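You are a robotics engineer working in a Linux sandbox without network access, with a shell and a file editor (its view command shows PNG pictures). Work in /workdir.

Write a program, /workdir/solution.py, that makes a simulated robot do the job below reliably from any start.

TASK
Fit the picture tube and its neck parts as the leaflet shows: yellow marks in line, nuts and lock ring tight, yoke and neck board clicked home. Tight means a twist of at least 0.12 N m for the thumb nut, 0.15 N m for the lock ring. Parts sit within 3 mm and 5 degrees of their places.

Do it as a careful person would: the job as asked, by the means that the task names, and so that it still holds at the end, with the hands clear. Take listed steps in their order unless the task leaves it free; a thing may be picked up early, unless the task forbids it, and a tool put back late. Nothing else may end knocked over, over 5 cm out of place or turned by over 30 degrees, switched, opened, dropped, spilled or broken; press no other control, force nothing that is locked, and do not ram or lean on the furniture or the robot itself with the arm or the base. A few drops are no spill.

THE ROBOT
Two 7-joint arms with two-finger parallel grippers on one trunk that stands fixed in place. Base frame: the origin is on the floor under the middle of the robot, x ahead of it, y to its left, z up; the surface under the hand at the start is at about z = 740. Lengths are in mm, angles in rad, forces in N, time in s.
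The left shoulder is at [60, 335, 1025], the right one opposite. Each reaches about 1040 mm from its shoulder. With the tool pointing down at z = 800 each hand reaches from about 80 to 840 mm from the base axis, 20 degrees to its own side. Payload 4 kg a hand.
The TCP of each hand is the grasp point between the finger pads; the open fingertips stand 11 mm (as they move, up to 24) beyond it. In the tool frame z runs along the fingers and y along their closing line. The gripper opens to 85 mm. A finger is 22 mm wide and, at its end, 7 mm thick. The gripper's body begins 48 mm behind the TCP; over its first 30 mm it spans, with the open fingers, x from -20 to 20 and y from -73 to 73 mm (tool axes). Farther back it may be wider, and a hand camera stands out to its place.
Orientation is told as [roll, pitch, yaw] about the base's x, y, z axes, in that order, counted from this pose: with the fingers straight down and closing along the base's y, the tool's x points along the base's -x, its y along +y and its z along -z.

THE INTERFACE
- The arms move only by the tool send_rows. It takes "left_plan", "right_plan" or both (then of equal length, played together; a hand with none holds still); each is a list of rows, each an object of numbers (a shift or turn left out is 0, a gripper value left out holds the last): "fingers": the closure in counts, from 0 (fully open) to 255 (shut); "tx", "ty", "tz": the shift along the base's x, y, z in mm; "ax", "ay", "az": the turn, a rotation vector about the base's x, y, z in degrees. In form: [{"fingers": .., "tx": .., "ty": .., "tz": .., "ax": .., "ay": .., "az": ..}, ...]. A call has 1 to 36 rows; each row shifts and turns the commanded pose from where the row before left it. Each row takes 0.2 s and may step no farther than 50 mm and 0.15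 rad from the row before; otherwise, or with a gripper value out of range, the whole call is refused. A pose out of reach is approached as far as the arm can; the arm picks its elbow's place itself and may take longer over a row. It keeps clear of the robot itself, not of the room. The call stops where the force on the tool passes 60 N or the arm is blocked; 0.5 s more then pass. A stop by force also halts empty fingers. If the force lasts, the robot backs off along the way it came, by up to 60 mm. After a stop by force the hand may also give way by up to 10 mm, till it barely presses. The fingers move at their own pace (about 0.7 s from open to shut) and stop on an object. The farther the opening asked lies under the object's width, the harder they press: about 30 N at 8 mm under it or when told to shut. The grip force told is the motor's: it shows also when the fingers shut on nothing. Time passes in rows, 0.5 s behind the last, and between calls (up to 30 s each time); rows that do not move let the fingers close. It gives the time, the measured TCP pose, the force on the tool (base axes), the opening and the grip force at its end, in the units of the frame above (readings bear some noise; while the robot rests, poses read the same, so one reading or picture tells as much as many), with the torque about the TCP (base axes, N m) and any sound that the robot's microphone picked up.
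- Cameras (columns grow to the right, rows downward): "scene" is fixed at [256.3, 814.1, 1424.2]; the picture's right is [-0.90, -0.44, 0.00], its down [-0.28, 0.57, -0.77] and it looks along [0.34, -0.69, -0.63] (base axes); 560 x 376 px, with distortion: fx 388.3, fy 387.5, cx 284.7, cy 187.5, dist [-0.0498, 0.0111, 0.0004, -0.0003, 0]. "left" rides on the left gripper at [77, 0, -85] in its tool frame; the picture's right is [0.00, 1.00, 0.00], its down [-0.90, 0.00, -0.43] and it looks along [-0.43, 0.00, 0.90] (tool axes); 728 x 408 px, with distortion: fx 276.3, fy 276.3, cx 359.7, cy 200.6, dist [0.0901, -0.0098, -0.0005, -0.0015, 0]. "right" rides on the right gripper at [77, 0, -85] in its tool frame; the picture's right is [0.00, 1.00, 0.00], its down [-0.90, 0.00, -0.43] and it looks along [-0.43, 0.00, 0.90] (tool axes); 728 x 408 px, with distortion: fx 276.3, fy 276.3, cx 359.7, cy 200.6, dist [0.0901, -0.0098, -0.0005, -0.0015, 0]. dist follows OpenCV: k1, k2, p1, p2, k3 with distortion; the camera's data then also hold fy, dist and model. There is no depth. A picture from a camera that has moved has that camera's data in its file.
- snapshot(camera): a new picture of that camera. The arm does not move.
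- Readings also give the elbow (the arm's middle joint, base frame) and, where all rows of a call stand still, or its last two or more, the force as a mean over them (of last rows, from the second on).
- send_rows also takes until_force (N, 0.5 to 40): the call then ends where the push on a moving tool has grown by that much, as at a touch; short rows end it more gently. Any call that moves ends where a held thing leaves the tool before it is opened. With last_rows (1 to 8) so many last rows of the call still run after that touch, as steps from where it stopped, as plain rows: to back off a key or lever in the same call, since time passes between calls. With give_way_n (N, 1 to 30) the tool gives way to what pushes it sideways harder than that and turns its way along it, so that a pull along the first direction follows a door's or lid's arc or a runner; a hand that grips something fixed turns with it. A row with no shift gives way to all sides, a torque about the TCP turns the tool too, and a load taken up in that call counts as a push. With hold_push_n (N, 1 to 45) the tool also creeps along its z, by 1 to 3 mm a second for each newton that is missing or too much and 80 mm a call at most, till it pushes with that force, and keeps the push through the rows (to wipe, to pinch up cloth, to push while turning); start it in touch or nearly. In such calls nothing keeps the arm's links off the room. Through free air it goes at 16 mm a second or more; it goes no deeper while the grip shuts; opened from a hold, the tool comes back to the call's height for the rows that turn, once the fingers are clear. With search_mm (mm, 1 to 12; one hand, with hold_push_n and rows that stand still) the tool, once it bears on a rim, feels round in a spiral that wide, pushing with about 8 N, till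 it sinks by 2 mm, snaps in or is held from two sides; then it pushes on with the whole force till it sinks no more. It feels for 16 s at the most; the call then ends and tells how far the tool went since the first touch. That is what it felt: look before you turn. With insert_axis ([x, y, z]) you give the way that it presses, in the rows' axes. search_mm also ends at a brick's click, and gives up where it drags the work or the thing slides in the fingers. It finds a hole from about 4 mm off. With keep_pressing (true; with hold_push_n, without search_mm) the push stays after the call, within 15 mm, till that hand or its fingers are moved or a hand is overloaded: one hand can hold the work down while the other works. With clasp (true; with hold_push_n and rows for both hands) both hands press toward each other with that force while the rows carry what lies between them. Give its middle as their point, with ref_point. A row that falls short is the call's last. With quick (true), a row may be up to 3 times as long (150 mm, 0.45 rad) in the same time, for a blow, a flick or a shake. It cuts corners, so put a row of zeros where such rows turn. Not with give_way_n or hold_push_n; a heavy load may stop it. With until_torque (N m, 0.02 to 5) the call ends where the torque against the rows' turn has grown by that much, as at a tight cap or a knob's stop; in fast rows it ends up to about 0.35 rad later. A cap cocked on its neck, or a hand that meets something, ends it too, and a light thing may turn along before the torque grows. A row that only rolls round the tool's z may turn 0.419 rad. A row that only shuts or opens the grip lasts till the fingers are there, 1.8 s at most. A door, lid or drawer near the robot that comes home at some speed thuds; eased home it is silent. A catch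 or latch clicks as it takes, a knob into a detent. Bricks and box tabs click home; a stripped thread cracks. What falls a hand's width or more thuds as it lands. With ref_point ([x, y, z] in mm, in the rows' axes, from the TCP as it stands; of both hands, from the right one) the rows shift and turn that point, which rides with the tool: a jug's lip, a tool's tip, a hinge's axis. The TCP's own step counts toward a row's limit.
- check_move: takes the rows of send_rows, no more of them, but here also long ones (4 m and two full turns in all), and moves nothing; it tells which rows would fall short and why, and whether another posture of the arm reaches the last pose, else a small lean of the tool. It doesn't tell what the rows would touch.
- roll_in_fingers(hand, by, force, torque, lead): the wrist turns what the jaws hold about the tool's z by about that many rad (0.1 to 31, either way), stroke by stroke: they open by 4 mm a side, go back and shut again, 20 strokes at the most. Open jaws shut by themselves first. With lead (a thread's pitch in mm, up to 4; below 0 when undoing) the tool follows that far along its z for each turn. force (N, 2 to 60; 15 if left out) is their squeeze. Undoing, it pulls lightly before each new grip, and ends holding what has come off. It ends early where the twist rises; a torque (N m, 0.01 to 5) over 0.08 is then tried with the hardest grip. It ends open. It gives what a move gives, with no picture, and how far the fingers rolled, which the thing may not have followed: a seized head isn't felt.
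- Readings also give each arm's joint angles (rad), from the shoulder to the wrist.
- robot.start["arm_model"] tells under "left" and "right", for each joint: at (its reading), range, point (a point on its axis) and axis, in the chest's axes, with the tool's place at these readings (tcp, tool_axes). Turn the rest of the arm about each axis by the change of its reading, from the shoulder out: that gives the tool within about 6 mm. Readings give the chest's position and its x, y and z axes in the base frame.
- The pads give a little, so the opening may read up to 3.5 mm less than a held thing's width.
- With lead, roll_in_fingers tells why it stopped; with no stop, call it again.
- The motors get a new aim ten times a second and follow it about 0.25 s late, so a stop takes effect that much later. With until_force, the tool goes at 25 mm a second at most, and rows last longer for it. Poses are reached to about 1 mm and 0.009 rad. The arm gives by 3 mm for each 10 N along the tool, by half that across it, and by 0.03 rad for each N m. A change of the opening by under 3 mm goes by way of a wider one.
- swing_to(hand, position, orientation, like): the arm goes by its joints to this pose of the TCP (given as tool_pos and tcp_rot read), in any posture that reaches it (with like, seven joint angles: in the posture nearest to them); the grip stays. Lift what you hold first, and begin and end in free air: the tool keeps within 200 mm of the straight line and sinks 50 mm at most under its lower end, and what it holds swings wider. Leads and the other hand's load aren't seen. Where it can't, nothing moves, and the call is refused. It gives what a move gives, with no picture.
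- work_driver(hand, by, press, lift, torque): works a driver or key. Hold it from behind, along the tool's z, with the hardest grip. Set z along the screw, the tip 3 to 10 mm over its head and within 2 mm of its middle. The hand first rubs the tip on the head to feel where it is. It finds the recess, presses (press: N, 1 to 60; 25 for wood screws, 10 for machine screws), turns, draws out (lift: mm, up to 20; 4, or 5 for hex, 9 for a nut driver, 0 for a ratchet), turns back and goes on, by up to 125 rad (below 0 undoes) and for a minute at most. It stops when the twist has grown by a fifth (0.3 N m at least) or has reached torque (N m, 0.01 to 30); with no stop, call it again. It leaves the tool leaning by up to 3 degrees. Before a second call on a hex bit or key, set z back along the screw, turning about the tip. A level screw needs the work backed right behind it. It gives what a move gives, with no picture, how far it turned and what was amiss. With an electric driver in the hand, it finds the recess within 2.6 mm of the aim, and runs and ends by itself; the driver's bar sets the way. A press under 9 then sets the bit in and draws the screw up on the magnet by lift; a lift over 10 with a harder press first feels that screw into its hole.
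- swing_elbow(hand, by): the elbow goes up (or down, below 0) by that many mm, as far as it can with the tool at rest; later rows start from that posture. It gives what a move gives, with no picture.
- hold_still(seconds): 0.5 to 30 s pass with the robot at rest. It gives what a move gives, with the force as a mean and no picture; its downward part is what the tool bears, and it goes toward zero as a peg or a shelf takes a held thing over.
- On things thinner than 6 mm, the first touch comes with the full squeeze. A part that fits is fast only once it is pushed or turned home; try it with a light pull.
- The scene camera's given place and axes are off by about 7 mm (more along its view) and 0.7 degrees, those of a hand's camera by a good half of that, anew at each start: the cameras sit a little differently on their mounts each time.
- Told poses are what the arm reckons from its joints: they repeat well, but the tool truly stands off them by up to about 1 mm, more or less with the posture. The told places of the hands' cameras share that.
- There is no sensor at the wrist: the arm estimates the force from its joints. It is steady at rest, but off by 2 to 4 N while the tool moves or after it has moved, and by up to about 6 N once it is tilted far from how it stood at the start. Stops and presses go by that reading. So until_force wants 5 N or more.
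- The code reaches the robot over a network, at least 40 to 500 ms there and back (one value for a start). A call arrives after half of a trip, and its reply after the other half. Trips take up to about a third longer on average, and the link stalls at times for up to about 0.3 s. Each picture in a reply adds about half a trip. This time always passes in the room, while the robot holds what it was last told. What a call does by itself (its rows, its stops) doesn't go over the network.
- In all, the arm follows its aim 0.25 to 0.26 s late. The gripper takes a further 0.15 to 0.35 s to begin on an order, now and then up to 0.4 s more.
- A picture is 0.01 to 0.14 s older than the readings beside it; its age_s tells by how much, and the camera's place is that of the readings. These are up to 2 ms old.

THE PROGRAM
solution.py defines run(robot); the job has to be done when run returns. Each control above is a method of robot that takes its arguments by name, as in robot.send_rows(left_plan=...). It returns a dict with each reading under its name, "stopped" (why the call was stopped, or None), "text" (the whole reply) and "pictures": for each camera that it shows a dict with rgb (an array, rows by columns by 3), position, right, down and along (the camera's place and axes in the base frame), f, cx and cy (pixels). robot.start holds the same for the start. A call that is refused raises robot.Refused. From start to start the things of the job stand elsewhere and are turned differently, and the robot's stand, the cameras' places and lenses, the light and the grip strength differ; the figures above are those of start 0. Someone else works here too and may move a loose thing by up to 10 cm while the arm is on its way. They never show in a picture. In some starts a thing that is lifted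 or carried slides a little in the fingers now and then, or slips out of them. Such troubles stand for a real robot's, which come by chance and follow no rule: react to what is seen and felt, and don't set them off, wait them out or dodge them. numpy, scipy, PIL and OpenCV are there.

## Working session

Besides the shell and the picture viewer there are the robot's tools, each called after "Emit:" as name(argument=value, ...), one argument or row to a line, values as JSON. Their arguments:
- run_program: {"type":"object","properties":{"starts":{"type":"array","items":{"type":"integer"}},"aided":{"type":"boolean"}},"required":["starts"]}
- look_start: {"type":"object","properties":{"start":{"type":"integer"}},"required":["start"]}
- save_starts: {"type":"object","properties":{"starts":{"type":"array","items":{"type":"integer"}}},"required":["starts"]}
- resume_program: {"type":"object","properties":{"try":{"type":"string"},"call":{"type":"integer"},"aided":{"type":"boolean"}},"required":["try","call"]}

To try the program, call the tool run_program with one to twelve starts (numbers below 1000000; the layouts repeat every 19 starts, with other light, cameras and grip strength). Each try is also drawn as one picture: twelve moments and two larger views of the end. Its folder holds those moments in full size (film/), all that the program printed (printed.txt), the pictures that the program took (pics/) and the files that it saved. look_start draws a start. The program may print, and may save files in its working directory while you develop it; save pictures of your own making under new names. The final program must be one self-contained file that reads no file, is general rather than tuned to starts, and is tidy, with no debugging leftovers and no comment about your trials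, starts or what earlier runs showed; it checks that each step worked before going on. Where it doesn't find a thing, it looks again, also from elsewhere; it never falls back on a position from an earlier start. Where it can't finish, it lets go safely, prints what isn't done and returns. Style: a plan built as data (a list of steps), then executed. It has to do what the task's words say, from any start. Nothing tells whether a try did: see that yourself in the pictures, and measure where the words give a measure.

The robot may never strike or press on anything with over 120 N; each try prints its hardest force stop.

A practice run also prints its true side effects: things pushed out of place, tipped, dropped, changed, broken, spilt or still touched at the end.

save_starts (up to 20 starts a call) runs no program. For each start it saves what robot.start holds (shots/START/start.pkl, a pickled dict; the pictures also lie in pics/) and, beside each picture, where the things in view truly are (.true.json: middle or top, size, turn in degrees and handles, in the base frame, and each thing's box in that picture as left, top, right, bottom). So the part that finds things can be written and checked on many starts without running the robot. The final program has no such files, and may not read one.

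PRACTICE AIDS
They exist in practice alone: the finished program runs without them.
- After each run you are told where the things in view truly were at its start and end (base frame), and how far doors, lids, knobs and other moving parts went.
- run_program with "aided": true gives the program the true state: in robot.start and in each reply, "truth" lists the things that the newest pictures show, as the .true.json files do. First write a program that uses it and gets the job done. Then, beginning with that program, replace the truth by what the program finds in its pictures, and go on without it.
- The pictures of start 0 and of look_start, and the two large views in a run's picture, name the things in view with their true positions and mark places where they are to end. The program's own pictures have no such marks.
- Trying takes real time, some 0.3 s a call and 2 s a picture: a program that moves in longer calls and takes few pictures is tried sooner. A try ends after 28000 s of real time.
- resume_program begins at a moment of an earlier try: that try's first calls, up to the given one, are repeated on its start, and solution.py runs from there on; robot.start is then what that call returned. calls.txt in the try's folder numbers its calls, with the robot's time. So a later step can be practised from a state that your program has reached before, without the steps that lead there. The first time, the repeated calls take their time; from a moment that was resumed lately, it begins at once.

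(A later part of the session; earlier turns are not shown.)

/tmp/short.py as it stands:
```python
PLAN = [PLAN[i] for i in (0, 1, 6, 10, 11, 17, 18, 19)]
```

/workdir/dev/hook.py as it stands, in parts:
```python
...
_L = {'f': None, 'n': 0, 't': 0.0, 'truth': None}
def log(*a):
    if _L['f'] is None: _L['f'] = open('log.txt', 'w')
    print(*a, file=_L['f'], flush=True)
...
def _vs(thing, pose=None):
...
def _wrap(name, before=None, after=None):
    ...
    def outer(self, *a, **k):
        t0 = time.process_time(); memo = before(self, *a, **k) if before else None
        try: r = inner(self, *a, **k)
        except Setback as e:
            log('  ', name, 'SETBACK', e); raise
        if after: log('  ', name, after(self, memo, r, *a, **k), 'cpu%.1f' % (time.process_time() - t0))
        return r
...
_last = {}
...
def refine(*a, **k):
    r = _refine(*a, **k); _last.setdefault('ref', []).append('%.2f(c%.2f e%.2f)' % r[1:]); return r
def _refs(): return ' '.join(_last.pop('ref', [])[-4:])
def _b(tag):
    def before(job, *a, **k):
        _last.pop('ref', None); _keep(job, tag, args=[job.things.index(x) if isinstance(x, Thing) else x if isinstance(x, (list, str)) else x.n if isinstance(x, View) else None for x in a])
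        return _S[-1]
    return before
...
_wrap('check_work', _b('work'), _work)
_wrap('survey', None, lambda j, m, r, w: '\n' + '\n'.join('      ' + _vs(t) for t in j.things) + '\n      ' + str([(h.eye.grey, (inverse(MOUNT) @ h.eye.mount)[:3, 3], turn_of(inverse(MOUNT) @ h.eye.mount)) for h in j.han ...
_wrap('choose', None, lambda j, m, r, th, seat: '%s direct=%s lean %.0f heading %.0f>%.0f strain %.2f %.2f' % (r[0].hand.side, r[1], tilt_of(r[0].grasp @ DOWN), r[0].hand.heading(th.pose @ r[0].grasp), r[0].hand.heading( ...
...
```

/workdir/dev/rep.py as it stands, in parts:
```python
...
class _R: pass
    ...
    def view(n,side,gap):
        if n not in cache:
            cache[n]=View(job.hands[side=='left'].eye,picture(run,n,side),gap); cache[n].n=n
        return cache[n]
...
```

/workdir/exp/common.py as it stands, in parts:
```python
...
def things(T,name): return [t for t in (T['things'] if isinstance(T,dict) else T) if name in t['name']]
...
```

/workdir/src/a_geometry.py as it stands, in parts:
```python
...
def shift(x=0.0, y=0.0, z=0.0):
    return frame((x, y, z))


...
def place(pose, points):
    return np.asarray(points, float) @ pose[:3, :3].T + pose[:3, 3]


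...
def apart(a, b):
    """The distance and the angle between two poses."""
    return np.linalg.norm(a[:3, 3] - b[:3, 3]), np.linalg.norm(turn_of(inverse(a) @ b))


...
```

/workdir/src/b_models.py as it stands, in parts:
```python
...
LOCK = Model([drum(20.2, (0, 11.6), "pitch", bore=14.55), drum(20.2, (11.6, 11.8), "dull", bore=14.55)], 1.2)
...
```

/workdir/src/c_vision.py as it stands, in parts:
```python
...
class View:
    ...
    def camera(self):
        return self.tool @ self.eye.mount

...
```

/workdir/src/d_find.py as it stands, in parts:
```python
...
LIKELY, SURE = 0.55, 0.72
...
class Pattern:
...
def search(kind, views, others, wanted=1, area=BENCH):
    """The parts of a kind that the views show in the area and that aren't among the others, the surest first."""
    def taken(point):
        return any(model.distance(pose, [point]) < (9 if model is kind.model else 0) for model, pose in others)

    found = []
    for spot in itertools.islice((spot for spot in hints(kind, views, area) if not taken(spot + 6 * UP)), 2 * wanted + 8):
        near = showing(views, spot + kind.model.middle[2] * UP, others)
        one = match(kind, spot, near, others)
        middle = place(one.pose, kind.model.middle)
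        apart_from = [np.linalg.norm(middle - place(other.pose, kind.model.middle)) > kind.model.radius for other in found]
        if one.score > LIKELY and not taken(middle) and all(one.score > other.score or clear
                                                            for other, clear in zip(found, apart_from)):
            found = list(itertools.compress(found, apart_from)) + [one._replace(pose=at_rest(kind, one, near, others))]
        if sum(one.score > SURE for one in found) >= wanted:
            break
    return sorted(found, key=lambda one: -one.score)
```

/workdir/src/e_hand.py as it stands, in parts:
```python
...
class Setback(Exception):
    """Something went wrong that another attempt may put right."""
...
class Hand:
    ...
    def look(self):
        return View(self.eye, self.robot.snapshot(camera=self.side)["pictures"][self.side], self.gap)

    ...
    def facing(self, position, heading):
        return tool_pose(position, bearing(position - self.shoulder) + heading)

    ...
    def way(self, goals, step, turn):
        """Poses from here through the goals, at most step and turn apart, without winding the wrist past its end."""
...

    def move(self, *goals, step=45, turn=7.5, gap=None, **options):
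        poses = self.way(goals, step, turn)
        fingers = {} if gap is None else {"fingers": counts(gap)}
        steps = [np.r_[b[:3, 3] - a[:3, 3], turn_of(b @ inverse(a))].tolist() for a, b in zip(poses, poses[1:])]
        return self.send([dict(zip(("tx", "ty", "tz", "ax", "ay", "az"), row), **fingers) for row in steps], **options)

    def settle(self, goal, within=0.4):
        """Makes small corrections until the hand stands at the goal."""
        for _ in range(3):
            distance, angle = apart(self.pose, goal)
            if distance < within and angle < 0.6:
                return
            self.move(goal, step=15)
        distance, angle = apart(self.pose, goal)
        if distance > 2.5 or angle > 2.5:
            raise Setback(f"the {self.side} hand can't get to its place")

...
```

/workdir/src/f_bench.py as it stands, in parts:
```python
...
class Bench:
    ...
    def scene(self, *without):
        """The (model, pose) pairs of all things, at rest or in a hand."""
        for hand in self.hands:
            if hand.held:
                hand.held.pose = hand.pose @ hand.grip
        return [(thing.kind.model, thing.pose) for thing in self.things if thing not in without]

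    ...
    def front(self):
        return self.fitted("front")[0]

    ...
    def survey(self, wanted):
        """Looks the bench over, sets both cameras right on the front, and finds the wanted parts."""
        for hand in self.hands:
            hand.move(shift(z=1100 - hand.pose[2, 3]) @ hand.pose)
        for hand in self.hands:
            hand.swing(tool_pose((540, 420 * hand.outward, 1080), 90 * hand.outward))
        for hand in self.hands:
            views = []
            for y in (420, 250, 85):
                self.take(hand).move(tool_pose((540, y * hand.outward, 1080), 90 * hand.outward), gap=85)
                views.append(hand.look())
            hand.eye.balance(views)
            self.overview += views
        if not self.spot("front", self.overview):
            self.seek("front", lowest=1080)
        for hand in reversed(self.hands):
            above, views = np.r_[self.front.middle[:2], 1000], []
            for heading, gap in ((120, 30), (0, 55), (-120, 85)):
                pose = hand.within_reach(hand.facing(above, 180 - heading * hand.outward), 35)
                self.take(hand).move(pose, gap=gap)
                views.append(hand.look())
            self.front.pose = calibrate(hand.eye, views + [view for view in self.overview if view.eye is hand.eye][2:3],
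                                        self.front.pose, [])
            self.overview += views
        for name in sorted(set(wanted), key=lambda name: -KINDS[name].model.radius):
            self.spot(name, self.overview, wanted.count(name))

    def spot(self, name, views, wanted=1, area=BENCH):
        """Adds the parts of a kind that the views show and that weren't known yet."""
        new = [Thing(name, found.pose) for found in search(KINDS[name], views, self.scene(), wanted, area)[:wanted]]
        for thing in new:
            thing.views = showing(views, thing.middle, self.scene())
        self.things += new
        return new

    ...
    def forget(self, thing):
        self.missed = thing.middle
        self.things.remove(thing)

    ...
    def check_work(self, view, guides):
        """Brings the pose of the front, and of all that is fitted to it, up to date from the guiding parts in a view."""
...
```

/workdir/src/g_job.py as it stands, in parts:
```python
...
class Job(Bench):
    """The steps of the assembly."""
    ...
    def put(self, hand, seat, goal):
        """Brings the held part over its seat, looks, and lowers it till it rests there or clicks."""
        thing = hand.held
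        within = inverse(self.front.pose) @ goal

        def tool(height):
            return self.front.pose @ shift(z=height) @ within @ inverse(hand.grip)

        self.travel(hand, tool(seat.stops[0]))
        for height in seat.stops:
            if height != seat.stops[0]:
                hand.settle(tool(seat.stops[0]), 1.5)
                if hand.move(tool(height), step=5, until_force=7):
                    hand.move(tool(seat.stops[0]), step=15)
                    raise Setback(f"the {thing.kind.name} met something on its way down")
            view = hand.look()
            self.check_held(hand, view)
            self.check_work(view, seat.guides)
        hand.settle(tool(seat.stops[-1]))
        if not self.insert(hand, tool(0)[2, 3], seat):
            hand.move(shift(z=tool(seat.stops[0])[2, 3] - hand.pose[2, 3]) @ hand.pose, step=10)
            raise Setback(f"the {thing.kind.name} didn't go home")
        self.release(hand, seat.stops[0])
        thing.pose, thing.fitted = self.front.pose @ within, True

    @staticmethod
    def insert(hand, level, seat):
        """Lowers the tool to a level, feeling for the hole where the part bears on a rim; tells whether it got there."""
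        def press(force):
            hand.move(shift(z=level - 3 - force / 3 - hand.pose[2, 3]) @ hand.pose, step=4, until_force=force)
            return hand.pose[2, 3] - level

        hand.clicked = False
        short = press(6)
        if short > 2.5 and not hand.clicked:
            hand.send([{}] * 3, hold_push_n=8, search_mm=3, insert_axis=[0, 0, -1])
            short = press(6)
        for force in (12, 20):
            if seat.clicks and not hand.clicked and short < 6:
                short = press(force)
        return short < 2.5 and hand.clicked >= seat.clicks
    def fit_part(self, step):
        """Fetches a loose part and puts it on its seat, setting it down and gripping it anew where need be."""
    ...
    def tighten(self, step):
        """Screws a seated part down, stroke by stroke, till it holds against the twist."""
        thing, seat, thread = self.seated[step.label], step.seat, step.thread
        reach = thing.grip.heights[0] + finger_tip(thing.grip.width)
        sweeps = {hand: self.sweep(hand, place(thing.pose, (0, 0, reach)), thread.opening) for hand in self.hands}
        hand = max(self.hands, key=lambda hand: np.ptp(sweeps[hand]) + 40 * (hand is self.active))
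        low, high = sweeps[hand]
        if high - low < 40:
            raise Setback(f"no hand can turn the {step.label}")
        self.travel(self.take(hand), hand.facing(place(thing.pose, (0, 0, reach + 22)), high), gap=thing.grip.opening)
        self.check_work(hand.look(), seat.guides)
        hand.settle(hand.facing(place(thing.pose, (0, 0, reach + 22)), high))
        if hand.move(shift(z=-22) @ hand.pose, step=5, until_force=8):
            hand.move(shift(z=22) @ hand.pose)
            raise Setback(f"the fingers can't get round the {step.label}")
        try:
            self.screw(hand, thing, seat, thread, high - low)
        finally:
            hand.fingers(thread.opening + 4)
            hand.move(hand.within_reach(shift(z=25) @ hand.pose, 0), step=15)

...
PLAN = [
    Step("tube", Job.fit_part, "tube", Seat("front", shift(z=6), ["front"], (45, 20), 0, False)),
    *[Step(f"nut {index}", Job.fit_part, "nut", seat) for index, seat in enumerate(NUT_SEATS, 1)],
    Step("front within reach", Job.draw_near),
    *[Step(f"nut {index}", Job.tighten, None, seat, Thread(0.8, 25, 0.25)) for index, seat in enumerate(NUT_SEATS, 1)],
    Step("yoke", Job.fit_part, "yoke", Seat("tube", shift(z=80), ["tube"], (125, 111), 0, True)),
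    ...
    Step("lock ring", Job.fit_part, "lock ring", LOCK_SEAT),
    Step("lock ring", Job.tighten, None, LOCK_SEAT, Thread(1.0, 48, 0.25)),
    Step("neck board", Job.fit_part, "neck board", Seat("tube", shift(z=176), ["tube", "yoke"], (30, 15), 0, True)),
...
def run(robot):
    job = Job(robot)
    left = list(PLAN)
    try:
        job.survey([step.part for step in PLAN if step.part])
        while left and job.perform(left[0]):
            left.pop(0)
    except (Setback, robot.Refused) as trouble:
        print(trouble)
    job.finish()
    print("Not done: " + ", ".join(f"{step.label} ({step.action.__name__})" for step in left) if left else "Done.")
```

```bash
cd /workdir && python3 - <<'E'
def sub(p,a,b):
    s=open(p).read(); assert a in s,(p,a); open(p,'w').write(s.replace(a,b))
sub('src/d_find.py',"""        if one.score > LIKELY and not taken(middle) and all(one.score > other.score or clear
                                                            for other, clear in zip(found, apart_from)):""",
"""        unrivalled = all(one.score > other.score or clear for other, clear in zip(found, apart_from))
        if one.score > LIKELY and one.edges > 0.35 and unrivalled and not taken(middle):""")
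sub('src/f_bench.py','''        if not self.spot("front", self.overview):''','''        if not any(self.spot("front", [view]) for view in sorted(self.overview, key=lambda view: abs(view.camera[1, 3]))):''')
sub('src/e_hand.py','''    def move(self, *goals, step=45, turn=7.5, gap=None, **options):
        poses = self.way(goals, step, turn)
''','''    def near_enough(self, goal):
        """The goal, less a turn too small for the arm to follow; the held part's foot still gets to its place."""
        if apart(self.pose, goal)[1] > 0.6:
            return goal
        foot = self.grip[:3, 3] if self.held else (0, 0, 20)
        return shift(*place(goal, foot) - place(self.pose, foot)) @ self.pose

    def move(self, *goals, step=45, turn=7.5, gap=None, **options):
        poses = self.way([self.near_enough(goal) for goal in goals], step, turn)
''')
sub('src/e_hand.py','''    def settle(self, goal, within=0.4):
        """Makes small corrections until the hand stands at the goal."""
        for _ in range(3):
            distance, angle = apart(self.pose, goal)
            if distance < within and angle < 0.6:''','''    def settle(self, goal, within=0.5):
        """Makes small corrections until the hand stands at the goal."""
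        for _ in range(3):
            distance, angle = apart(self.pose, self.near_enough(goal))
            if distance < within and angle < 0.6:''')
sub('src/g_job.py','''        thing.pose, thing.fitted = self.front.pose @ within, True

''','''        thing.pose, thing.fitted = self.front.pose @ within, True
        self.check_seated(hand.look(), thing, seat)

    def check_seated(self, view, thing, seat):
        """Makes sure that a part sits where it was put."""
        thing.fitted = False
        try:
            self.check_work(view, seat.guides, [thing])
        finally:
            thing.fitted = True
        found = refine(thing.kind, thing.pose, [view], self.scene(thing), (1, 1, 1, 1, 1, 3 if thing.kind.marked else 0.01))
        distance, angle = apart(thing.pose, found.pose)
        if found.score < 0.45 or distance > 3 or angle > 5:
            self.forget(thing)
            raise Setback(f"the {thing.kind.name} doesn't sit in its place")

''')
sub('src/g_job.py','''        thing.fitted = False
        try:
            self.check_work(view, seat.guides, [thing])
        finally:
            thing.fitted = True
''','''        self.check_work(view, seat.guides)
''')
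sub('src/g_job.py','''        thing, seat, thread = self.seated[step.label], step.seat, step.thread
''','''        if self.seated[step.label] not in self.things:
            self.fit_part(step)
        thing, seat, thread = self.seated[step.label], step.seat, step.thread
''')
sub('src/g_job.py','''        self.check_work(hand.look(), seat.guides)
        hand.settle(hand.facing(''','''        self.check_seated(hand.look(), thing, seat)
        hand.settle(hand.facing(''')
sub('src/g_job.py','''Job.tighten, None, seat''','''Job.tighten, "nut", seat''')
sub('src/g_job.py','''Job.tighten, None, LOCK''','''Job.tighten, "lock ring", LOCK''')
sub('src/g_job.py','''for step in PLAN if step.part])''','''for step in PLAN if step.action is Job.fit_part])''')
sub('dev/hook.py','''_wrap('survey',''','''def _seat(j, m, r, view, th, seat):
    return '@%d %s %s off %s' % (view.n, _vs(th), _refs(), np.array(apart(th.pose, _last['fit'].pose)))
_wrap('check_seated', _b('seated'), _seat)
_wrap('survey',''')
sub('dev/hook.py',"log('  ', name, 'SETBACK', e); raise","log('  ', name, 'SETBACK', e, '@%d' % _L['n'], _refs(), _last['fit'][1:]); raise")
E
cat >> /tmp/short.py <<'E'
_cs = Job.check_seated
def _lenient(self, view, thing, seat):
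    try: _cs(self, view, thing, seat)
    except Setback:
        if thing not in self.things: self.things.append(thing)
Job.check_seated = _lenient
E
python3 dev/build.py dev/hook.py /tmp/short.py && python3 -c "import solution"
```

```text
(no output)
```

Emit:
run_program(
  starts=[4,7,13,3,1,16,9,15],
  aided=true,
)

```text
start 4: the program ran to its end; ended at 328 s after 136 calls; force stops 0; side effects: none; picture: runs/017_start4/film.png
truly, at the start (base frame, mm): television front middle [520.0, 30.0, 760.0], turned -89.0 degrees; picture tube middle [572.0, 307.0, 846.0], turned -78.0 degrees; purple magnet ring middle [387.0, -216.0, 758.0], turned 83.0 degrees; purple magnet ring middle [451.0, -312.0, 758.0], turned -97.0 degrees; white magnet ring middle [326.0, -220.0, 758.0], turned 95.0 degrees; white magnet ring middle [392.0, -315.0, 758.0], turned -85.0 degrees; green magnet ring middle [333.0, -319.0, 758.0], turned -73.0 degrees; green magnet ring middle [445.0, -213.0, 758.0], turned 107.0 degrees; thumb nut middle [321.0, 295.0, 749.0], turned 8.0 degrees; thumb nut middle [367.0, 124.0, 749.0], turned -51.0 degrees; thumb nut middle [392.0, 30.0, 749.0], turned 24.0 degrees; thumb nut middle [420.0, 210.0, 757.0], turned -32.0 degrees; deflection yoke middle [546.0, -216.0, 785.0], turned -14.0 degrees; lock ring middle [652.0, -46.0, 746.0], turned 42.0 degrees; neck board middle [581.0, -337.0, 762.0], turned 28.0 degrees; ring board middle [459.0, -262.0, 749.0], turned -87.0 degrees
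truly, at the end (base frame, mm): television front middle [521.0, 30.0, 760.0], turned -89.0 degrees; picture tube middle [519.0, 55.0, 839.0], turned -89.0 degrees; purple magnet ring middle [387.0, -216.0, 758.0], turned 83.0 degrees; white magnet ring middle [326.0, -220.0, 758.0], turned 95.0 degrees; white magnet ring middle [392.0, -315.0, 758.0], turned -85.0 degrees; green magnet ring middle [333.0, -319.0, 758.0], turned -73.0 degrees; green magnet ring middle [445.0, -213.0, 758.0], turned 107.0 degrees; thumb nut middle [321.0, 295.0, 749.0], turned 8.0 degrees; thumb nut middle [367.0, 124.0, 749.0], turned -51.0 degrees; thumb nut middle [392.0, 30.0, 749.0], turned 24.0 degrees; thumb nut middle [586.0, -23.0, 777.0], turned -80.0 degrees; deflection yoke middle [519.0, 55.0, 863.0], turned -88.0 degrees; lock ring middle [652.0, -46.0, 746.0], turned 42.0 degrees; neck board middle [581.0, -337.0, 762.0], turned 28.0 degrees; red loom middle [570.0, -536.0, 743.0]; red plug middle [547.0, -618.0, 745.0], turned -85.0 degrees
lock ring: no hand can get at the lock ring
lock ring: no hand can get at the lock ring
lock ring: no hand can get at the lock ring
lock ring: no hand can get at the lock ring
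lock ring: no hand can get at the lock ring
lock ring: no hand can get at the lock ring
Not done: lock ring (fit_part), lock ring (tighten), neck board (fit_part)
calls 136 time 327.9 cpu 33

start 7: the program ran to its end; ended at 474 s after 205 calls; force stops 0; side effects: none; picture: runs/017_start7/film.png
truly, at the start (base frame, mm): television front middle [495.0, 4.0, 760.0], turned 100.0 degrees; picture tube middle [596.0, 375.0, 843.0], turned 84.0 degrees; purple magnet ring middle [441.0, -206.0, 758.0], turned 80.0 degrees; purple magnet ring middle [499.0, -304.0, 758.0], turned -100.0 degrees; white magnet ring middle [380.0, -206.0, 758.0], turned 92.0 degrees; white magnet ring middle [440.0, -304.0, 758.0], turned -88.0 degrees; green magnet ring middle [381.0, -304.0, 758.0], turned -76.0 degrees; green magnet ring middle [499.0, -206.0, 758.0], turned 104.0 degrees; thumb nut middle [364.0, -1.0, 749.0], turned -41.0 degrees; thumb nut middle [665.0, 198.0, 757.0], turned 32.0 degrees; thumb nut middle [446.0, 443.0, 749.0], turned -179.0 degrees; thumb nut middle [487.0, 258.0, 757.0], turned 0.0 degrees; deflection yoke middle [685.0, -157.0, 781.0], turned -171.0 degrees; lock ring middle [563.0, -378.0, 746.0], turned 9.0 degrees; neck board middle [428.0, -413.0, 754.0], turned 80.0 degrees; tube board middle [527.0, 278.0, 747.0], turned -90.0 degrees
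truly, at the end (base frame, mm): television front middle [495.0, 5.0, 760.0], turned 100.0 degrees; picture tube middle [499.0, -21.0, 839.0], turned 100.0 degrees; purple magnet ring middle [441.0, -206.0, 758.0], turned 80.0 degrees; white magnet ring middle [380.0, -206.0, 758.0], turned 92.0 degrees; white magnet ring middle [440.0, -304.0, 758.0], turned -88.0 degrees; green magnet ring middle [381.0, -304.0, 758.0], turned -76.0 degrees; green magnet ring middle [499.0, -206.0, 758.0], turned 104.0 degrees; thumb nut middle [364.0, -1.0, 749.0], turned -41.0 degrees; thumb nut middle [423.0, 48.0, 777.0], turned -27.0 degrees; deflection yoke middle [499.0, -21.0, 863.0], turned 100.0 degrees; neck board middle [499.0, -21.0, 936.0], turned 99.0 degrees; pilot bulb middle [600.0, 510.0, 765.0], turned -90.0 degrees; control knob middle [645.0, 510.0, 756.0], turned -40.0 degrees; red loom middle [620.0, -536.0, 743.0]; control knob middle [647.0, 555.0, 756.0], turned -125.0 degrees; red plug middle [597.0, -618.0, 745.0], turned -85.0 degrees
Done.
calls 205 time 474.0 cpu 45

start 13: the program ran to its end; ended at 396 s after 149 calls; force stops 0; side effects: none; picture: runs/017_start13/film.png
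truly, at the start (base frame, mm): television front middle [600.0, 110.0, 760.0], turned -90.0 degrees; picture tube middle [609.0, 451.0, 846.0], turned -153.0 degrees; purple magnet ring middle [491.0, -106.0, 758.0], turned 80.0 degrees; purple magnet ring middle [549.0, -204.0, 758.0], turned -100.0 degrees; white magnet ring middle [430.0, -106.0, 758.0], turned 92.0 degrees; white magnet ring middle [490.0, -204.0, 758.0], turned -88.0 degrees; green magnet ring middle [431.0, -204.0, 758.0], turned -76.0 degrees; green magnet ring middle [549.0, -106.0, 758.0], turned 104.0 degrees; thumb nut middle [457.0, 326.0, 757.0], turned 144.0 degrees; thumb nut middle [707.0, 265.0, 749.0], turned 14.0 degrees; thumb nut middle [382.0, 185.0, 749.0], turned -23.0 degrees; thumb nut middle [448.0, 275.0, 749.0], turned -160.0 degrees; deflection yoke middle [767.0, 187.0, 777.0], turned 100.0 degrees; lock ring middle [569.0, -294.0, 746.0], turned 151.0 degrees; neck board middle [679.0, -56.0, 759.0], turned 0.0 degrees; ring board middle [560.0, -155.0, 749.0], turned -90.0 degrees
truly, at the end (base frame, mm): television front middle [600.0, 111.0, 760.0], turned -90.0 degrees; picture tube middle [600.0, 135.0, 839.0], turned -90.0 degrees; purple magnet ring middle [491.0, -106.0, 758.0], turned 80.0 degrees; purple magnet ring middle [549.0, -204.0, 758.0], turned -100.0 degrees; white magnet ring middle [430.0, -106.0, 758.0], turned 92.0 degrees; white magnet ring middle [490.0, -204.0, 758.0], turned -88.0 degrees; green magnet ring middle [431.0, -204.0, 758.0], turned -76.0 degrees; green magnet ring middle [549.0, -106.0, 758.0], turned 104.0 degrees; thumb nut middle [457.0, 326.0, 757.0], turned 144.0 degrees; thumb nut middle [707.0, 265.0, 749.0],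 turned 14.0 degrees; thumb nut middle [664.0, 56.0, 777.0], turned -59.0 degrees; thumb nut middle [448.0, 275.0, 749.0], turned -160.0 degrees; deflection yoke middle [767.0, 187.0, 777.0], turned 100.0 degrees; lock ring middle [569.0, -294.0, 746.0], turned 151.0 degrees; neck board middle [679.0, -56.0, 759.0], turned 0.0 degrees; tube board middle [556.0, 394.0, 747.0], turned -87.0 degrees
nut 1: the nut turns without getting tight
nut 1: the nut turns without getting tight
nut 1: the nut turns without getting tight
nut 1: the nut turns without getting tight
nut 1: the nut turns without getting tight
nut 1: the nut turns without getting tight
Not done: nut 1 (tighten), yoke (fit_part), purple ring 1 (fit_part), lock ring (fit_part), lock ring (tighten), neck board (fit_part)
calls 149 time 395.8 cpu 27

start 3: the program ran to its end; ended at 368 s after 144 calls; force stops 0; side effects: none; picture: runs/017_start3/film.png
truly, at the start (base frame, mm): television front middle [625.0, 13.0, 760.0], turned 91.0 degrees; picture tube middle [655.0, 347.0, 846.0], turned -60.0 degrees; purple magnet ring middle [541.0, -206.0, 758.0], turned 80.0 degrees; purple magnet ring middle [599.0, -304.0, 758.0], turned -100.0 degrees; white magnet ring middle [480.0, -206.0, 758.0], turned 92.0 degrees; white magnet ring middle [540.0, -304.0, 758.0], turned -88.0 degrees; green magnet ring middle [481.0, -304.0, 758.0], turned -76.0 degrees; green magnet ring middle [599.0, -206.0, 758.0], turned 104.0 degrees; thumb nut middle [504.0, 61.0, 749.0], turned -69.0 degrees; thumb nut middle [486.0, -66.0, 749.0], turned 26.0 degrees; thumb nut middle [470.0, 355.0, 747.0], turned 108.0 degrees; thumb nut middle [744.0, 32.0, 749.0], turned 48.0 degrees;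 deflection yoke middle [705.0, -384.0, 777.0], turned -107.0 degrees; lock ring middle [819.0, -166.0, 746.0], turned -2.0 degrees; neck board middle [780.0, -63.0, 754.0], turned -110.0 degrees; ring board middle [610.0, -255.0, 749.0], turned -90.0 degrees
truly, at the end (base frame, mm): television front middle [624.0, 13.0, 760.0], turned 91.0 degrees; picture tube middle [626.0, -11.0, 839.0], turned 92.0 degrees; purple magnet ring middle [541.0, -206.0, 758.0], turned 80.0 degrees; purple magnet ring middle [599.0, -304.0, 758.0], turned -100.0 degrees; green magnet ring middle [599.0, -206.0, 758.0], turned 104.0 degrees; thumb nut middle [486.0, -66.0, 749.0], turned 26.0 degrees; thumb nut middle [470.0, 355.0, 747.0], turned 108.0 degrees; thumb nut middle [559.0, 67.0, 777.0], turned -9.0 degrees; deflection yoke middle [705.0, -384.0, 777.0], turned -107.0 degrees; lock ring middle [819.0, -166.0, 746.0], turned -2.0 degrees; neck board middle [780.0, -63.0, 754.0], turned -110.0 degrees; red plug middle [697.0, -618.0, 745.0], turned -85.0 degrees; red loom middle [720.0, -536.0, 743.0]; control knob middle [745.0, 510.0, 756.0], turned -40.0 degrees; tube board middle [624.0, 278.0, 747.0], turned -89.0 degrees; ring board middle [610.0, -255.0, 749.0], turned -90.0 degrees
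nut 1: the nut turns without getting tight
nut 1: the nut turns without getting tight
nut 1: the nut turns without getting tight
nut 1: the nut turns without getting tight
nut 1: the nut turns without getting tight
nut 1: the nut turns without getting tight
Not done: nut 1 (tighten), yoke (fit_part), purple ring 1 (fit_part), lock ring (fit_part), lock ring (tighten), neck board (fit_part)
calls 144 time 367.6 cpu 34

start 1: the program ran to its end; ended at 403 s after 173 calls; force stops 0; side effects: none; picture: runs/017_start1/film.png
truly, at the start (base frame, mm): television front middle [748.0, 35.0, 760.0], turned 68.0 degrees; picture tube middle [740.0, 337.0, 846.0], turned 45.0 degrees; purple magnet ring middle [591.0, -206.0, 758.0], turned 80.0 degrees; purple magnet ring middle [649.0, -304.0, 758.0], turned -100.0 degrees; white magnet ring middle [530.0, -206.0, 758.0], turned 92.0 degrees; white magnet ring middle [590.0, -304.0, 758.0], turned -88.0 degrees; green magnet ring middle [531.0, -304.0, 758.0], turned -76.0 degrees; green magnet ring middle [649.0, -206.0, 758.0], turned 104.0 degrees; thumb nut middle [516.0, 14.0, 749.0], turned 32.0 degrees; thumb nut middle [593.0, 118.0, 749.0], turned 163.0 degrees; thumb nut middle [506.0, 173.0, 749.0], turned -63.0 degrees; thumb nut middle [542.0, 59.0, 749.0], turned -58.0 degrees; deflection yoke middle [639.0, -385.0, 777.0], turned -18.0 degrees; lock ring middle [735.0, -357.0, 751.0], turned 105.0 degrees; neck board middle [551.0, -40.0, 754.0], turned 174.0 degrees; ring board middle [660.0, -255.0, 749.0], turned -90.0 degrees
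truly, at the end (base frame, mm): television front middle [748.0, 35.0, 760.0], turned 68.0 degrees; picture tube middle [739.0, 11.0, 839.0], turned 68.0 degrees; purple magnet ring middle [591.0, -206.0, 758.0], turned 80.0 degrees; purple magnet ring middle [739.0, 16.0, 864.0], turned 90.0 degrees; white magnet ring middle [530.0, -206.0, 758.0], turned 92.0 degrees; white magnet ring middle [590.0, -304.0, 758.0], turned -88.0 degrees; green magnet ring middle [531.0, -304.0, 758.0], turned -76.0 degrees; green magnet ring middle [649.0, -206.0, 758.0], turned 104.0 degrees; thumb nut middle [709.0, 110.0, 777.0], turned 2.0 degrees; thumb nut middle [593.0, 118.0, 749.0], turned 163.0 degrees; thumb nut middle [506.0, 173.0, 749.0], turned -63.0 degrees; thumb nut middle [542.0, 59.0, 749.0], turned -58.0 degrees; deflection yoke middle [739.0, 11.0, 863.0], turned 68.0 degrees; lock ring middle [739.0, 11.0, 895.0], turned 156.0 degrees; neck board middle [551.0, -40.0, 754.0], turned 174.0 degrees; pilot bulb middle [750.0, 510.0, 765.0], turned -90.0 degrees
lock ring: no hand can turn the lock ring
lock ring: no hand can turn the lock ring
lock ring: no hand can turn the lock ring
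lock ring: no hand can turn the lock ring
lock ring: no hand can turn the lock ring
lock ring: no hand can turn the lock ring
Not done: lock ring (tighten), neck board (fit_part)
calls 173 time 402.6 cpu 34

start 16: the program ran to its end; ended at 214 s after 87 calls; force stops 0; side effects: none; picture: runs/017_start16/film.png
truly, at the start (base frame, mm): television front middle [570.0, -135.0, 760.0], turned -13.0 degrees; picture tube middle [587.0, 85.0, 843.0], turned -98.0 degrees; purple magnet ring middle [491.0, -306.0, 758.0], turned 80.0 degrees; purple magnet ring middle [549.0, -404.0, 758.0], turned -100.0 degrees; white magnet ring middle [430.0, -306.0, 758.0], turned 92.0 degrees; white magnet ring middle [490.0, -404.0, 758.0], turned -88.0 degrees; green magnet ring middle [431.0, -404.0, 758.0], turned -76.0 degrees; green magnet ring middle [549.0, -306.0, 758.0], turned 104.0 degrees; thumb nut middle [453.0, 19.0, 749.0], turned -146.0 degrees; thumb nut middle [384.0, -5.0, 749.0], turned -139.0 degrees; thumb nut middle [402.0, -131.0, 749.0], turned -18.0 degrees; thumb nut middle [588.0, 288.0, 749.0], turned -173.0 degrees; deflection yoke middle [685.0, -355.0, 785.0], turned -75.0 degrees; lock ring middle [436.0, -508.0, 746.0], turned 93.0 degrees; neck board middle [634.0, -454.0, 759.0], turned -47.0 degrees; ring board middle [560.0, -355.0, 749.0], turned -90.0 degrees
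truly, at the end (base frame, mm): television front middle [570.0, -135.0, 760.0], turned -13.0 degrees; picture tube middle [545.0, -129.0, 839.0], turned -12.0 degrees; purple magnet ring middle [491.0, -306.0, 758.0], turned 80.0 degrees; purple magnet ring middle [549.0, -404.0, 758.0], turned -100.0 degrees; white magnet ring middle [430.0, -306.0, 758.0], turned 92.0 degrees; white magnet ring middle [490.0, -404.0, 758.0], turned -88.0 degrees; green magnet ring middle [431.0, -404.0, 758.0], turned -76.0 degrees; green magnet ring middle [549.0, -306.0, 758.0], turned 104.0 degrees; thumb nut middle [453.0, 19.0, 749.0], turned -146.0 degrees; thumb nut middle [384.0, -5.0, 749.0], turned -139.0 degrees; thumb nut middle [407.0, 47.0, 749.0], turned -105.0 degrees; thumb nut middle [588.0, 288.0, 749.0], turned -173.0 degrees; deflection yoke middle [685.0, -355.0, 785.0], turned -75.0 degrees; lock ring middle [436.0, -508.0, 746.0], turned 93.0 degrees; neck board middle [634.0, -454.0, 759.0], turned -47.0 degrees; pilot bulb middle [650.0, 410.0, 765.0], turned -90.0 degrees
nut 1: the front isn't where it was
nut 1: the front isn't where it was
nut 1: the front isn't where it was
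nut 1: the front isn't where it was
nut 1: the front isn't where it was
nut 1: the front isn't where it was
Not done: nut 1 (fit_part), nut 1 (tighten), yoke (fit_part), purple ring 1 (fit_part), lock ring (fit_part), lock ring (tighten), neck board (fit_part)
calls 87 time 213.5 cpu 54

start 9: the program ran to its end; ended at 446 s after 190 calls; force stops 0; side effects: none; picture: runs/017_start9/film.png
truly, at the start (base frame, mm): television front middle [608.0, 16.0, 760.0], turned -90.0 degrees; picture tube middle [641.0, 326.0, 846.0], turned 103.0 degrees; purple magnet ring middle [491.0, -206.0, 758.0], turned 80.0 degrees; purple magnet ring middle [549.0, -304.0, 758.0], turned -100.0 degrees; white magnet ring middle [430.0, -206.0, 758.0], turned 92.0 degrees; white magnet ring middle [490.0, -304.0, 758.0], turned -88.0 degrees; green magnet ring middle [431.0, -304.0, 758.0], turned -76.0 degrees; green magnet ring middle [549.0, -206.0, 758.0], turned 104.0 degrees; thumb nut middle [508.0, 387.0, 749.0], turned 66.0 degrees; thumb nut middle [470.0, 143.0, 749.0], turned -79.0 degrees; thumb nut middle [513.0, 300.0, 757.0], turned -24.0 degrees; thumb nut middle [484.0, 98.0, 749.0], turned -116.0 degrees; deflection yoke middle [759.0, -87.0, 777.0], turned 0.0 degrees; lock ring middle [637.0, -387.0, 746.0], turned 42.0 degrees; neck board middle [441.0, -54.0, 754.0], turned -115.0 degrees; ring board middle [560.0, -255.0, 749.0], turned -90.0 degrees
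truly, at the end (base frame, mm): television front middle [607.0, 16.0, 760.0], turned -90.0 degrees; picture tube middle [608.0, 42.0, 839.0], turned -90.0 degrees; purple magnet ring middle [491.0, -206.0, 758.0], turned 80.0 degrees; purple magnet ring middle [609.0, 37.0, 864.0], turned -70.0 degrees; white magnet ring middle [430.0, -206.0, 758.0], turned 92.0 degrees; white magnet ring middle [490.0, -304.0, 758.0], turned -88.0 degrees; green magnet ring middle [431.0, -304.0, 758.0], turned -76.0 degrees; green magnet ring middle [549.0, -206.0, 758.0], turned 104.0 degrees; thumb nut middle [508.0, 387.0, 749.0], turned 66.0 degrees; thumb nut middle [671.0, -39.0, 777.0], turned -148.0 degrees; thumb nut middle [513.0, 300.0, 757.0], turned -24.0 degrees; thumb nut middle [484.0, 98.0, 749.0], turned -116.0 degrees; deflection yoke middle [608.0, 42.0, 863.0], turned -90.0 degrees; lock ring middle [608.0, 42.0, 892.0], turned 97.0 degrees; neck board middle [608.0, 42.0, 936.0], turned -90.0 degrees; pilot bulb middle [650.0, 510.0, 765.0], turned -90.0 degrees
Done.
calls 190 time 446.2 cpu 45

start 15: the program ran to its end; ended at 150 s after 70 calls; force stops 0; side effects: none; picture: runs/017_start15/film.png
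truly, at the start (base frame, mm): television front middle [650.0, 60.0, 760.0], turned -90.0 degrees; picture tube middle [651.0, 340.0, 846.0], turned -84.0 degrees; purple magnet ring middle [539.0, -164.0, 758.0], turned 80.0 degrees; purple magnet ring middle [597.0, -263.0, 758.0], turned -100.0 degrees; white magnet ring middle [478.0, -164.0, 758.0], turned 92.0 degrees; white magnet ring middle [538.0, -263.0, 758.0], turned -88.0 degrees; green magnet ring middle [479.0, -263.0, 758.0], turned -76.0 degrees; green magnet ring middle [597.0, -164.0, 758.0], turned 104.0 degrees; thumb nut middle [535.0, 471.0, 749.0], turned -25.0 degrees; thumb nut middle [549.0, 380.0, 757.0], turned 115.0 degrees; thumb nut middle [791.0, 105.0, 749.0], turned 50.0 degrees; thumb nut middle [510.0, 194.0, 749.0], turned -90.0 degrees; deflection yoke middle [805.0, -44.0, 777.0], turned -115.0 degrees; lock ring middle [717.0, -130.0, 754.0], turned -18.0 degrees; neck board middle [519.0, -63.0, 754.0], turned 165.0 degrees; ring board middle [608.0, -214.0, 749.0], turned -90.0 degrees
truly, at the end (base frame, mm): television front middle [650.0, 60.0, 760.0], turned -90.0 degrees; picture tube middle [650.0, 86.0, 839.0], turned -90.0 degrees; purple magnet ring middle [539.0, -164.0, 758.0], turned 80.0 degrees; purple magnet ring middle [597.0, -263.0, 758.0], turned -100.0 degrees; white magnet ring middle [478.0, -164.0, 758.0], turned 92.0 degrees; white magnet ring middle [538.0, -263.0, 758.0], turned -88.0 degrees; green magnet ring middle [479.0, -263.0, 758.0], turned -76.0 degrees; green magnet ring middle [597.0, -164.0, 758.0], turned 104.0 degrees; thumb nut middle [535.0, 471.0, 749.0], turned -25.0 degrees; thumb nut middle [549.0, 380.0, 757.0], turned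 115.0 degrees; thumb nut middle [791.0, 105.0, 749.0], turned 50.0 degrees; thumb nut middle [714.0, 5.0, 782.0], turned -172.0 degrees; deflection yoke middle [805.0, -44.0, 777.0], turned -115.0 degrees; lock ring middle [717.0, -130.0, 754.0], turned -18.0 degrees; neck board middle [519.0, -63.0, 754.0], turned 165.0 degrees; pilot bulb middle [700.0, 560.0, 765.0], turned -90.0 degrees
nut 1: no hand can turn the nut 1
nut 1: no hand can turn the nut 1
nut 1: no hand can turn the nut 1
nut 1: no hand can turn the nut 1
nut 1: no hand can turn the nut 1
nut 1: no hand can turn the nut 1
Not done: nut 1 (tighten), yoke (fit_part), purple ring 1 (fit_part), lock ring (fit_part), lock ring (tighten), neck board (fit_part)
calls 70 time 149.3 cpu 20
```

```bash
cd /workdir; cat > dev/strokes.sh <<'E'
grep "until_torque" $1 | sed -E 's/^ +(#[0-9]+) ([0-9.]+) send_ (.) n([0-9]+) \[.* (-?[0-9.]+) ?\] f[0-9]+ .*-> \[(.*)\] \[(.*)\] F\[(.*)\] T\[.*, (.*)\] g([0-9.]+) q\[(.*)\] (STOP stopped in row [0-9]+)?.*/\1 \3 n\4 az\5 rot[\7] F[\8] Tz\9/; s/ +/ /g' | paste - <(grep "until_torque" $1 | grep -oE " g[0-9.]+ q\[[^]]*\] (STOP stopped in row [0-9]+)?" | sed 's/  */ /g')
E
for s in 4 13 3 7; do echo == $s; bash dev/strokes.sh runs/017_start$s/log.txt | head -19 | cut -c1-150; done; grep -h heard runs/017*/log.txt | grep -o "^ *#[0-9]*\|'heard[^']*'" | paste - - 
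```

```text
== 4
#73 l n15 az-290. rot[-0.1 0.1 -4.7] F[-3.3 -1.2 -0.3] Tz0.0	 g14.7 q[ 14 68 -56 58 52 76 124] 
#75 l n15 az-290. rot[ 0. 0.2 -4.2] F[0.4 0.9 0.3] Tz0.04	 g16.0 q[ 15 66 -50 58 47 74 126] 
#77 l n15 az-290. rot[ 0. 0.3 -4.5] F[ 0.8 -0.1 -1.7] Tz0.02	 g14.7 q[ 14 68 -55 58 52 76 125] 
#79 l n15 az-290. rot[-0.1 0.2 -4. ] F[ 0.9 -1.2 -2.1] Tz-0.01	 g16.0 q[ 12 71 -62 58 58 79 122] 
#81 l n15 az-290. rot[ 0.1 -0.1 -4.5] F[-0.1 -1. -1. ] Tz0.05	 g14.7 q[ 12 71 -65 58 61 80 121] 
#83 l n15 az-290. rot[ 0.1 0.1 -4.3] F[ 1.1 -0.7 -0.2] Tz-0.05	 g16.0 q[ 16 66 -49 58 46 74 127] 
#85 l n15 az-290. rot[ 0.2 0.3 -4.2] F[ 0.4 -0.5 0.7] Tz-0.07	 g14.7 q[ 15 67 -53 58 49 75 125] 
#87 l n30 az-290. rot[ -0.1 0.3 122.2] F[ 0.7 -0.2 0.1] Tz-0.1	 g14.7 q[ 49 60 37 61 -34 69 43] STOP stopped in row 18
#88 l n16 az-30. rot[ -0.1 0.3 120.7] F[ 0.7 -0.1 1.3] Tz0.13	 g14.7 q[ 49 60 37 61 -34 68 45] STOP stopped in row 4
== 13
#77 l n14 az-280. rot[-0.2 -0.3 5.2] F[ 2.7 -3.6 2. ] Tz-0.04	 g14.7 q[ 7 72 -58 49 55 80 127] 
#79 l n14 az-280. rot[-0.1 -0.2 5.5] F[ 1.2 -2.9 2. ] Tz0.03	 g14.7 q[ 9 69 -48 49 45 76 130] 
#81 l n14 az-280. rot[-0.1 -0.2 5.8] F[-0.6 -3.4 0.5] Tz-0.13	 g14.7 q[ 9 69 -50 49 47 77 129] 
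#83 l n14 az-280. rot[-0.1 -0.3 5.5] F[-0.5 -3.5 2.2] Tz0.03	 g14.7 q[ 7 73 -61 49 58 81 126] 
#85 l n14 az-280. rot[ 0.1 -0.3 5.7] F[ 0.4 -0.1 2.4] Tz-0.2	 g14.7 q[ 10 68 -45 49 43 76 131] 
#87 l n14 az-280. rot[ 0. -0.3 5.4] F[-0.3 -1.8 1.5] Tz0.07	 g14.7 q[ 8 71 -55 49 52 79 128] 
#89 l n14 az-280. rot[ 0.2 -0.3 5.3] F[ 1.3 -0.2 0.6] Tz-0.21	 g14.7 q[ 9 69 -50 49 47 77 129] 
#91 l n29 az-280. rot[ 0.1 -0.3 5.6] F[1.1 0. 0.6] Tz0.11	 g14.7 q[ 28 61 10 50 -9 69 155] 
#93 l n29 az-280. rot[ 0.2 -0.4 -170.2] F[0.6 1. 1.2] Tz-0.07	 g15.1 q[ 40 66 46 50 -43 77 -15] STOP stopped in row 12
#94 l n16 az-30. rot[ 0. -0.4 159.7] F[-0.1 0.4 1. ] Tz-0.19	 g15.5 q[ 39 65 42 50 -39 76 14] 
#96 l n29 az-280. rot[ 0.1 -0.5 -99.7] F[-0.5 0.7 0.6] Tz-0.05	 g16.0 q[ 43 69 58 51 -54 81 -81] STOP stopped in row 4
#97 l n16 az-30. rot[ -0.1 -0.3 -128.8] F[0.5 0. 0.8] Tz0.03	 g15.5 q[ 41 68 53 51 -49 79 -54] 
#99 l n29 az-280. rot[-0.2 -0.5 46. ] F[-0.1 -0.6 0.1] Tz-0.17	 g15.5 q[ 34 62 26 51 -24 71 121] STOP stopped in row 27
#100 l n16 az-30. rot[-0.4 -0.7 16.2] F[-0.2 -1.4 0.5] Tz-0.06	 g15.1 q[ 31 61 19 52 -17 69 148] 
#102 l n29 az-280. rot[-0.3 -0.6 5.7] F[ 1.8 -2.4 1.1] Tz0.17	 g15.1 q[ 31 61 17 51 -16 69 158] 
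#104 l n29 az-280. rot[-0.3 -0.4 9.8] F[0. 0.3 1.2] Tz-0.13	 g14.7 q[ 32 62 21 51 -20 70 156] STOP stopped in row 29
#106 l n16 az-30. rot[ -0.3 -0.4 -104.1] F[-0.4 0.8 1.6] Tz0.2	 g16.0 q[ 43 70 61 50 -57 83 -76] 
#108 l n29 az-280. rot[-0.4 -0.6 6.3] F[0. 0. 0.1] Tz0.04	 g14.7 q[ 34 62 26 51 -25 70 162] 
== 3
#78 r n11 az-215. rot[ 0.1 0. 153.2] F[-0.4 0. -1.9] Tz-0.11	 g14.8 q[ 60 66 58 60 -52 77 -38] 
#80 r n11 az-215. rot[ 0.1 -0.2 153.3] F[-3.1 -2.6 -1.7] Tz0.05	 g14.8 q[ 59 65 53 59 -48 76 -40] 
#82 r n11 az-215. rot[ -0.1 0.1 153.2] F[-0.8 -1.6 -0.7] Tz-0.04	 g14.8 q[ 59 65 53 60 -48 75 -40] 
#84 r n11 az-215. rot[ 0.1 0. 153.5] F[ 1.9 -2.6 -1.5] Tz-0.01	 g14.8 q[ 59 65 53 60 -49 75 -40] 
#86 r n11 az-215. rot[ 0. -0.3 153.4] F[ 0.7 -2.6 -2.3] Tz-0.01	 g14.8 q[ 59 65 55 60 -50 76 -39] 
#88 r n11 az-215. rot[ 0.1 -0.2 153.3] F[ 1.2 -3.8 -1.6] Tz-0.03	 g14.8 q[ 58 64 51 60 -46 74 -41] 
#90 r n11 az-215. rot[ 0. -0.1 153.3] F[-2.5 -2.1 -0.6] Tz0.0	 g14.8 q[ 58 64 51 60 -46 74 -41] 
#92 r n11 az-215. rot[ 0. 0.1 153.4] F[ 0.6 -0.7 -3.6] Tz0.02	 g14.8 q[ 58 64 51 60 -47 74 -41] 
#94 r n11 az-215. rot[ 0.2 -0.2 153.3] F[-1.3 -3.4 0. ] Tz-0.07	 g14.8 q[ 59 65 53 59 -48 76 -40] 
#96 r n23 az-215. rot[ 0.1 0. 153.5] F[ 0.4 -2.4 -1.8] Tz-0.13	 g14.8 q[ 34 58 -12 58 11 65 -71] 
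#98 r n23 az-215. rot[ 0.2 0. 153.4] F[-2.5 -2.8 -1.6] Tz-0.21	 g14.8 q[ 29 60 -25 58 23 67 -78] 
#100 r n23 az-215. rot[ -0.1 -0.1 153.6] F[-2.1 -2.9 0.5] Tz0.05	 g14.8 q[ 28 60 -27 58 25 67 -79] 
#102 r n23 az-215. rot[ -0.1 0. 153. ] F[ 3. -1.4 -2.3] Tz-0.04	 g14.8 q[ 27 61 -29 58 27 67 -80] 
#104 r n23 az-215. rot[ -0.2 -0.1 153.5] F[ 0.9 -2.7 -0.2] Tz-0.04	 g15.2 q[ 26 61 -31 58 29 68 -81] 
#106 r n23 az-215. rot[ 0.1 -0.1 153.3] F[-0.7 -2.6 -2.9] Tz-0.07	 g15.2 q[ 25 62 -33 57 31 69 -82] 
#108 r n23 az-215. rot[ 0.3 -0.2 -81.4] F[ 1. 1.6 -0.6] Tz-0.04	 g15.2 q[ 19 69 -57 58 54 77 33] STOP stopped in row 12
#109 r n16 az-30. rot[ 0.1 -0.2 -111.5] F[ 0.5 -0.4 -1.3] Tz-0.06	 g15.6 q[ 20 67 -53 57 50 75 5] 
== 7
#83 r n11 az-215. rot[ -0.2 -0.7 160.9] F[-1.8 -0.7 0.4] Tz0.28	 g16.1 q[ 80 59 65 90 -57 69 -22] 
#85 r n11 az-215. rot[ 0. -0.3 161.1] F[-1.4 0. -1.4] Tz0.11	 g16.1 q[ 74 52 50 90 -45 60 -30] 
#87 r n11 az-215. rot[ 0. -0.4 161.3] F[ 0.3 -0.9 -1. ] Tz0.18	 g14.8 q[ 77 56 58 90 -51 64 -26] 
#89 r n11 az-215. rot[ -0.1 -0.2 161.1] F[ 1.6 1.5 -2.5] Tz-0.02	 g14.8 q[ 79 58 61 90 -54 66 -24] 
#91 r n11 az-215. rot[ -0.1 0. 161.1] F[-0.4 0.9 0.3] Tz0.21	 g15.6 q[ 79 58 62 90 -54 66 -24] 
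#93 r n11 az-215. rot[ -0.1 -0.4 160.7] F[-0.9 -3.6 -1.2] Tz0.02	 g16.1 q[ 73 52 48 90 -43 59 -31] 
#95 r n11 az-215. rot[ -0.2 -0.6 160.8] F[-0.2 -2.6 0.5] Tz0.22	 g16.1 q[ 75 54 53 90 -48 62 -28] 
#97 r n11 az-215. rot[ -0.2 -0.4 161. ] F[ 0.5 -0.7 -1.1] Tz0.12	 g14.8 q[ 74 52 50 90 -45 60 -30] 
#99 r n11 az-215. rot[ -0.3 -0.2 161.1] F[ 0.8 -2.2 -0.1] Tz0.1	 g14.8 q[ 78 56 59 90 -52 64 -25] 
#101 r n23 az-215. rot[ -0.1 -0.4 161.5] F[-0.1 -0.9 -0.3] Tz-0.02	 g15.6 q[ 44 44 -3 88 2 47 -66] 
#103 r n23 az-215. rot[ -0.6 -0.3 -49.1] F[ 1.4 -0.4 1. ] Tz0.09	 g14.8 q[ 15 63 -65 86 59 70 42] STOP stopped in row 9
#104 r n16 az-30. rot[ -0.5 -0.3 -50.3] F[ 1. -0.7 -0.2] Tz-0.13	 g14.8 q[ 15 63 -65 86 59 70 41] STOP stopped in row 4
#174 r n15 az-300. rot[ 0.1 -0.4 65. ] F[-5.1 -1.4 -1.1] Tz0.16	 g38.9 q[ 70 54 74 80 -52 83 -112] 
#176 r n15 az-300. rot[ 0. -0.4 65. ] F[-0.6 -2.6 0.3] Tz0.09	 g38.9 q[ 69 52 69 81 -48 80 -114] 
#178 r n15 az-300. rot[ 0.2 -0.6 64.9] F[-1.7 0. 0. ] Tz0.02	 g38.9 q[ 69 52 69 81 -49 80 -114] 
#180 r n31 az-300. rot[ -0.2 0.1 -178.9] F[ 3.1 1.7 -0.6] Tz-0.07	 g39.6 q[ 15 43 -38 78 27 68 -54] STOP stopped in row 21
#181 r n16 az-30. rot[ -0.3 0. 179.8] F[1.5 0.6 0.4] Tz-0.13	 g39.6 q[ 15 43 -38 78 26 68 -55] STOP stopped in row 4
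   #132	'heard: snap'
   #111	'heard: snap'
   #124	'heard: snap'
   #200	'heard: snap'
   #114	'heard: snap'
   #186	'heard: snap'
```

```bash
cd /workdir && cat > solution.py <<'E'
import numpy as np
def run(robot):
    s='left' if robot.start['left_tool_pos'][2]<900 else 'right'
    f=open('log.txt','w')
    def go(rows,tag,**k):
        r=robot.send_rows(**{s+'_plan':rows},**k)
        T=robot.snapshot(camera=s)['truth']; T=T['things'] if isinstance(T,dict) else T
        n=[t for t in T if t['name']=='thumb nut' and t['centre'][2]>770]
        print(tag,'yaw %.1f'%np.degrees(r[s+'_tcp_rot'][2]),'Tz',r[s+'_wrist_torque'][2],'Fz',r[s+'_force'][2],'gap',r[s+'_finger_gap'],r[s+'_grip_force'],[(t['yaw'],t['foot_top_z'][0]) for t in n],(r['stopped'] or '')[:20],[l for l in r['text'].split('\n') if 'heard' in l] or '',file=f,flush=True)
    go([{'fingers':255}],'shut'); go([{}]*4,'still')
    go([{'az':-10}]*6+[{}]*3,'60')
    for i in range(30): go([{'az':-2}]*2+[{}]*4,'step')
    go([{'fingers':180}]+[{}]*4,'open')
E
grep -n "#9[0-3] " runs/017_start13/log.txt | cut -c1-200; sed -n 90,94p runs/017_start13/calls.txt
```

```text
106:   #90 234.7 send_ l n13 [  0.    0.    0.    0.    0.  280.1] f180  -> [663.1  55.7 804.8] [  0.   -0.3 -74.1] F[-0.1  0.4  1.7] T[-0.19, -0.06, -0.03] g24.8 q[  43   69   59   51  -54   81 -107]
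107:   #91 242.1 send_ l n29 [   0.     0.    -0.6    0.     0.  -280. ] f255 {'until_torque': 0.25} -> [663.6  56.4 803.8] [ 0.1 -0.3  5.6] F[1.1 0.  0.6] T[-0.05, 0.18, 0.11] g14.7 q[ 28  61  10  50
108:   #92 248.6 send_ l n13 [  0.    0.    0.    0.    0.  279.9] f180  -> [663.4  56.7 804.9] [ -0.1   0.  -74.1] F[ 0.1 -0.4  1.5] T[-0.1, -0.23, -0.02] g25.2 q[  43   69   59   51  -54   81 -107] 
109:   #93 253.1 send_ l n29 [   0.     0.    -0.6    0.     0.  -280. ] f255 {'until_torque': 0.25} -> [663.6  56.9 804.9] [   0.2   -0.4 -170.2] F[0.6 1.  1.2] T[-0.24, 0.07, -0.07] g15.1 q[ 40  66 
90 234.7 s send_rows
91 242.1 s send_rows
92 248.6 s send_rows
93 253.1 s send_rows
94 257.3 s send_rows
```

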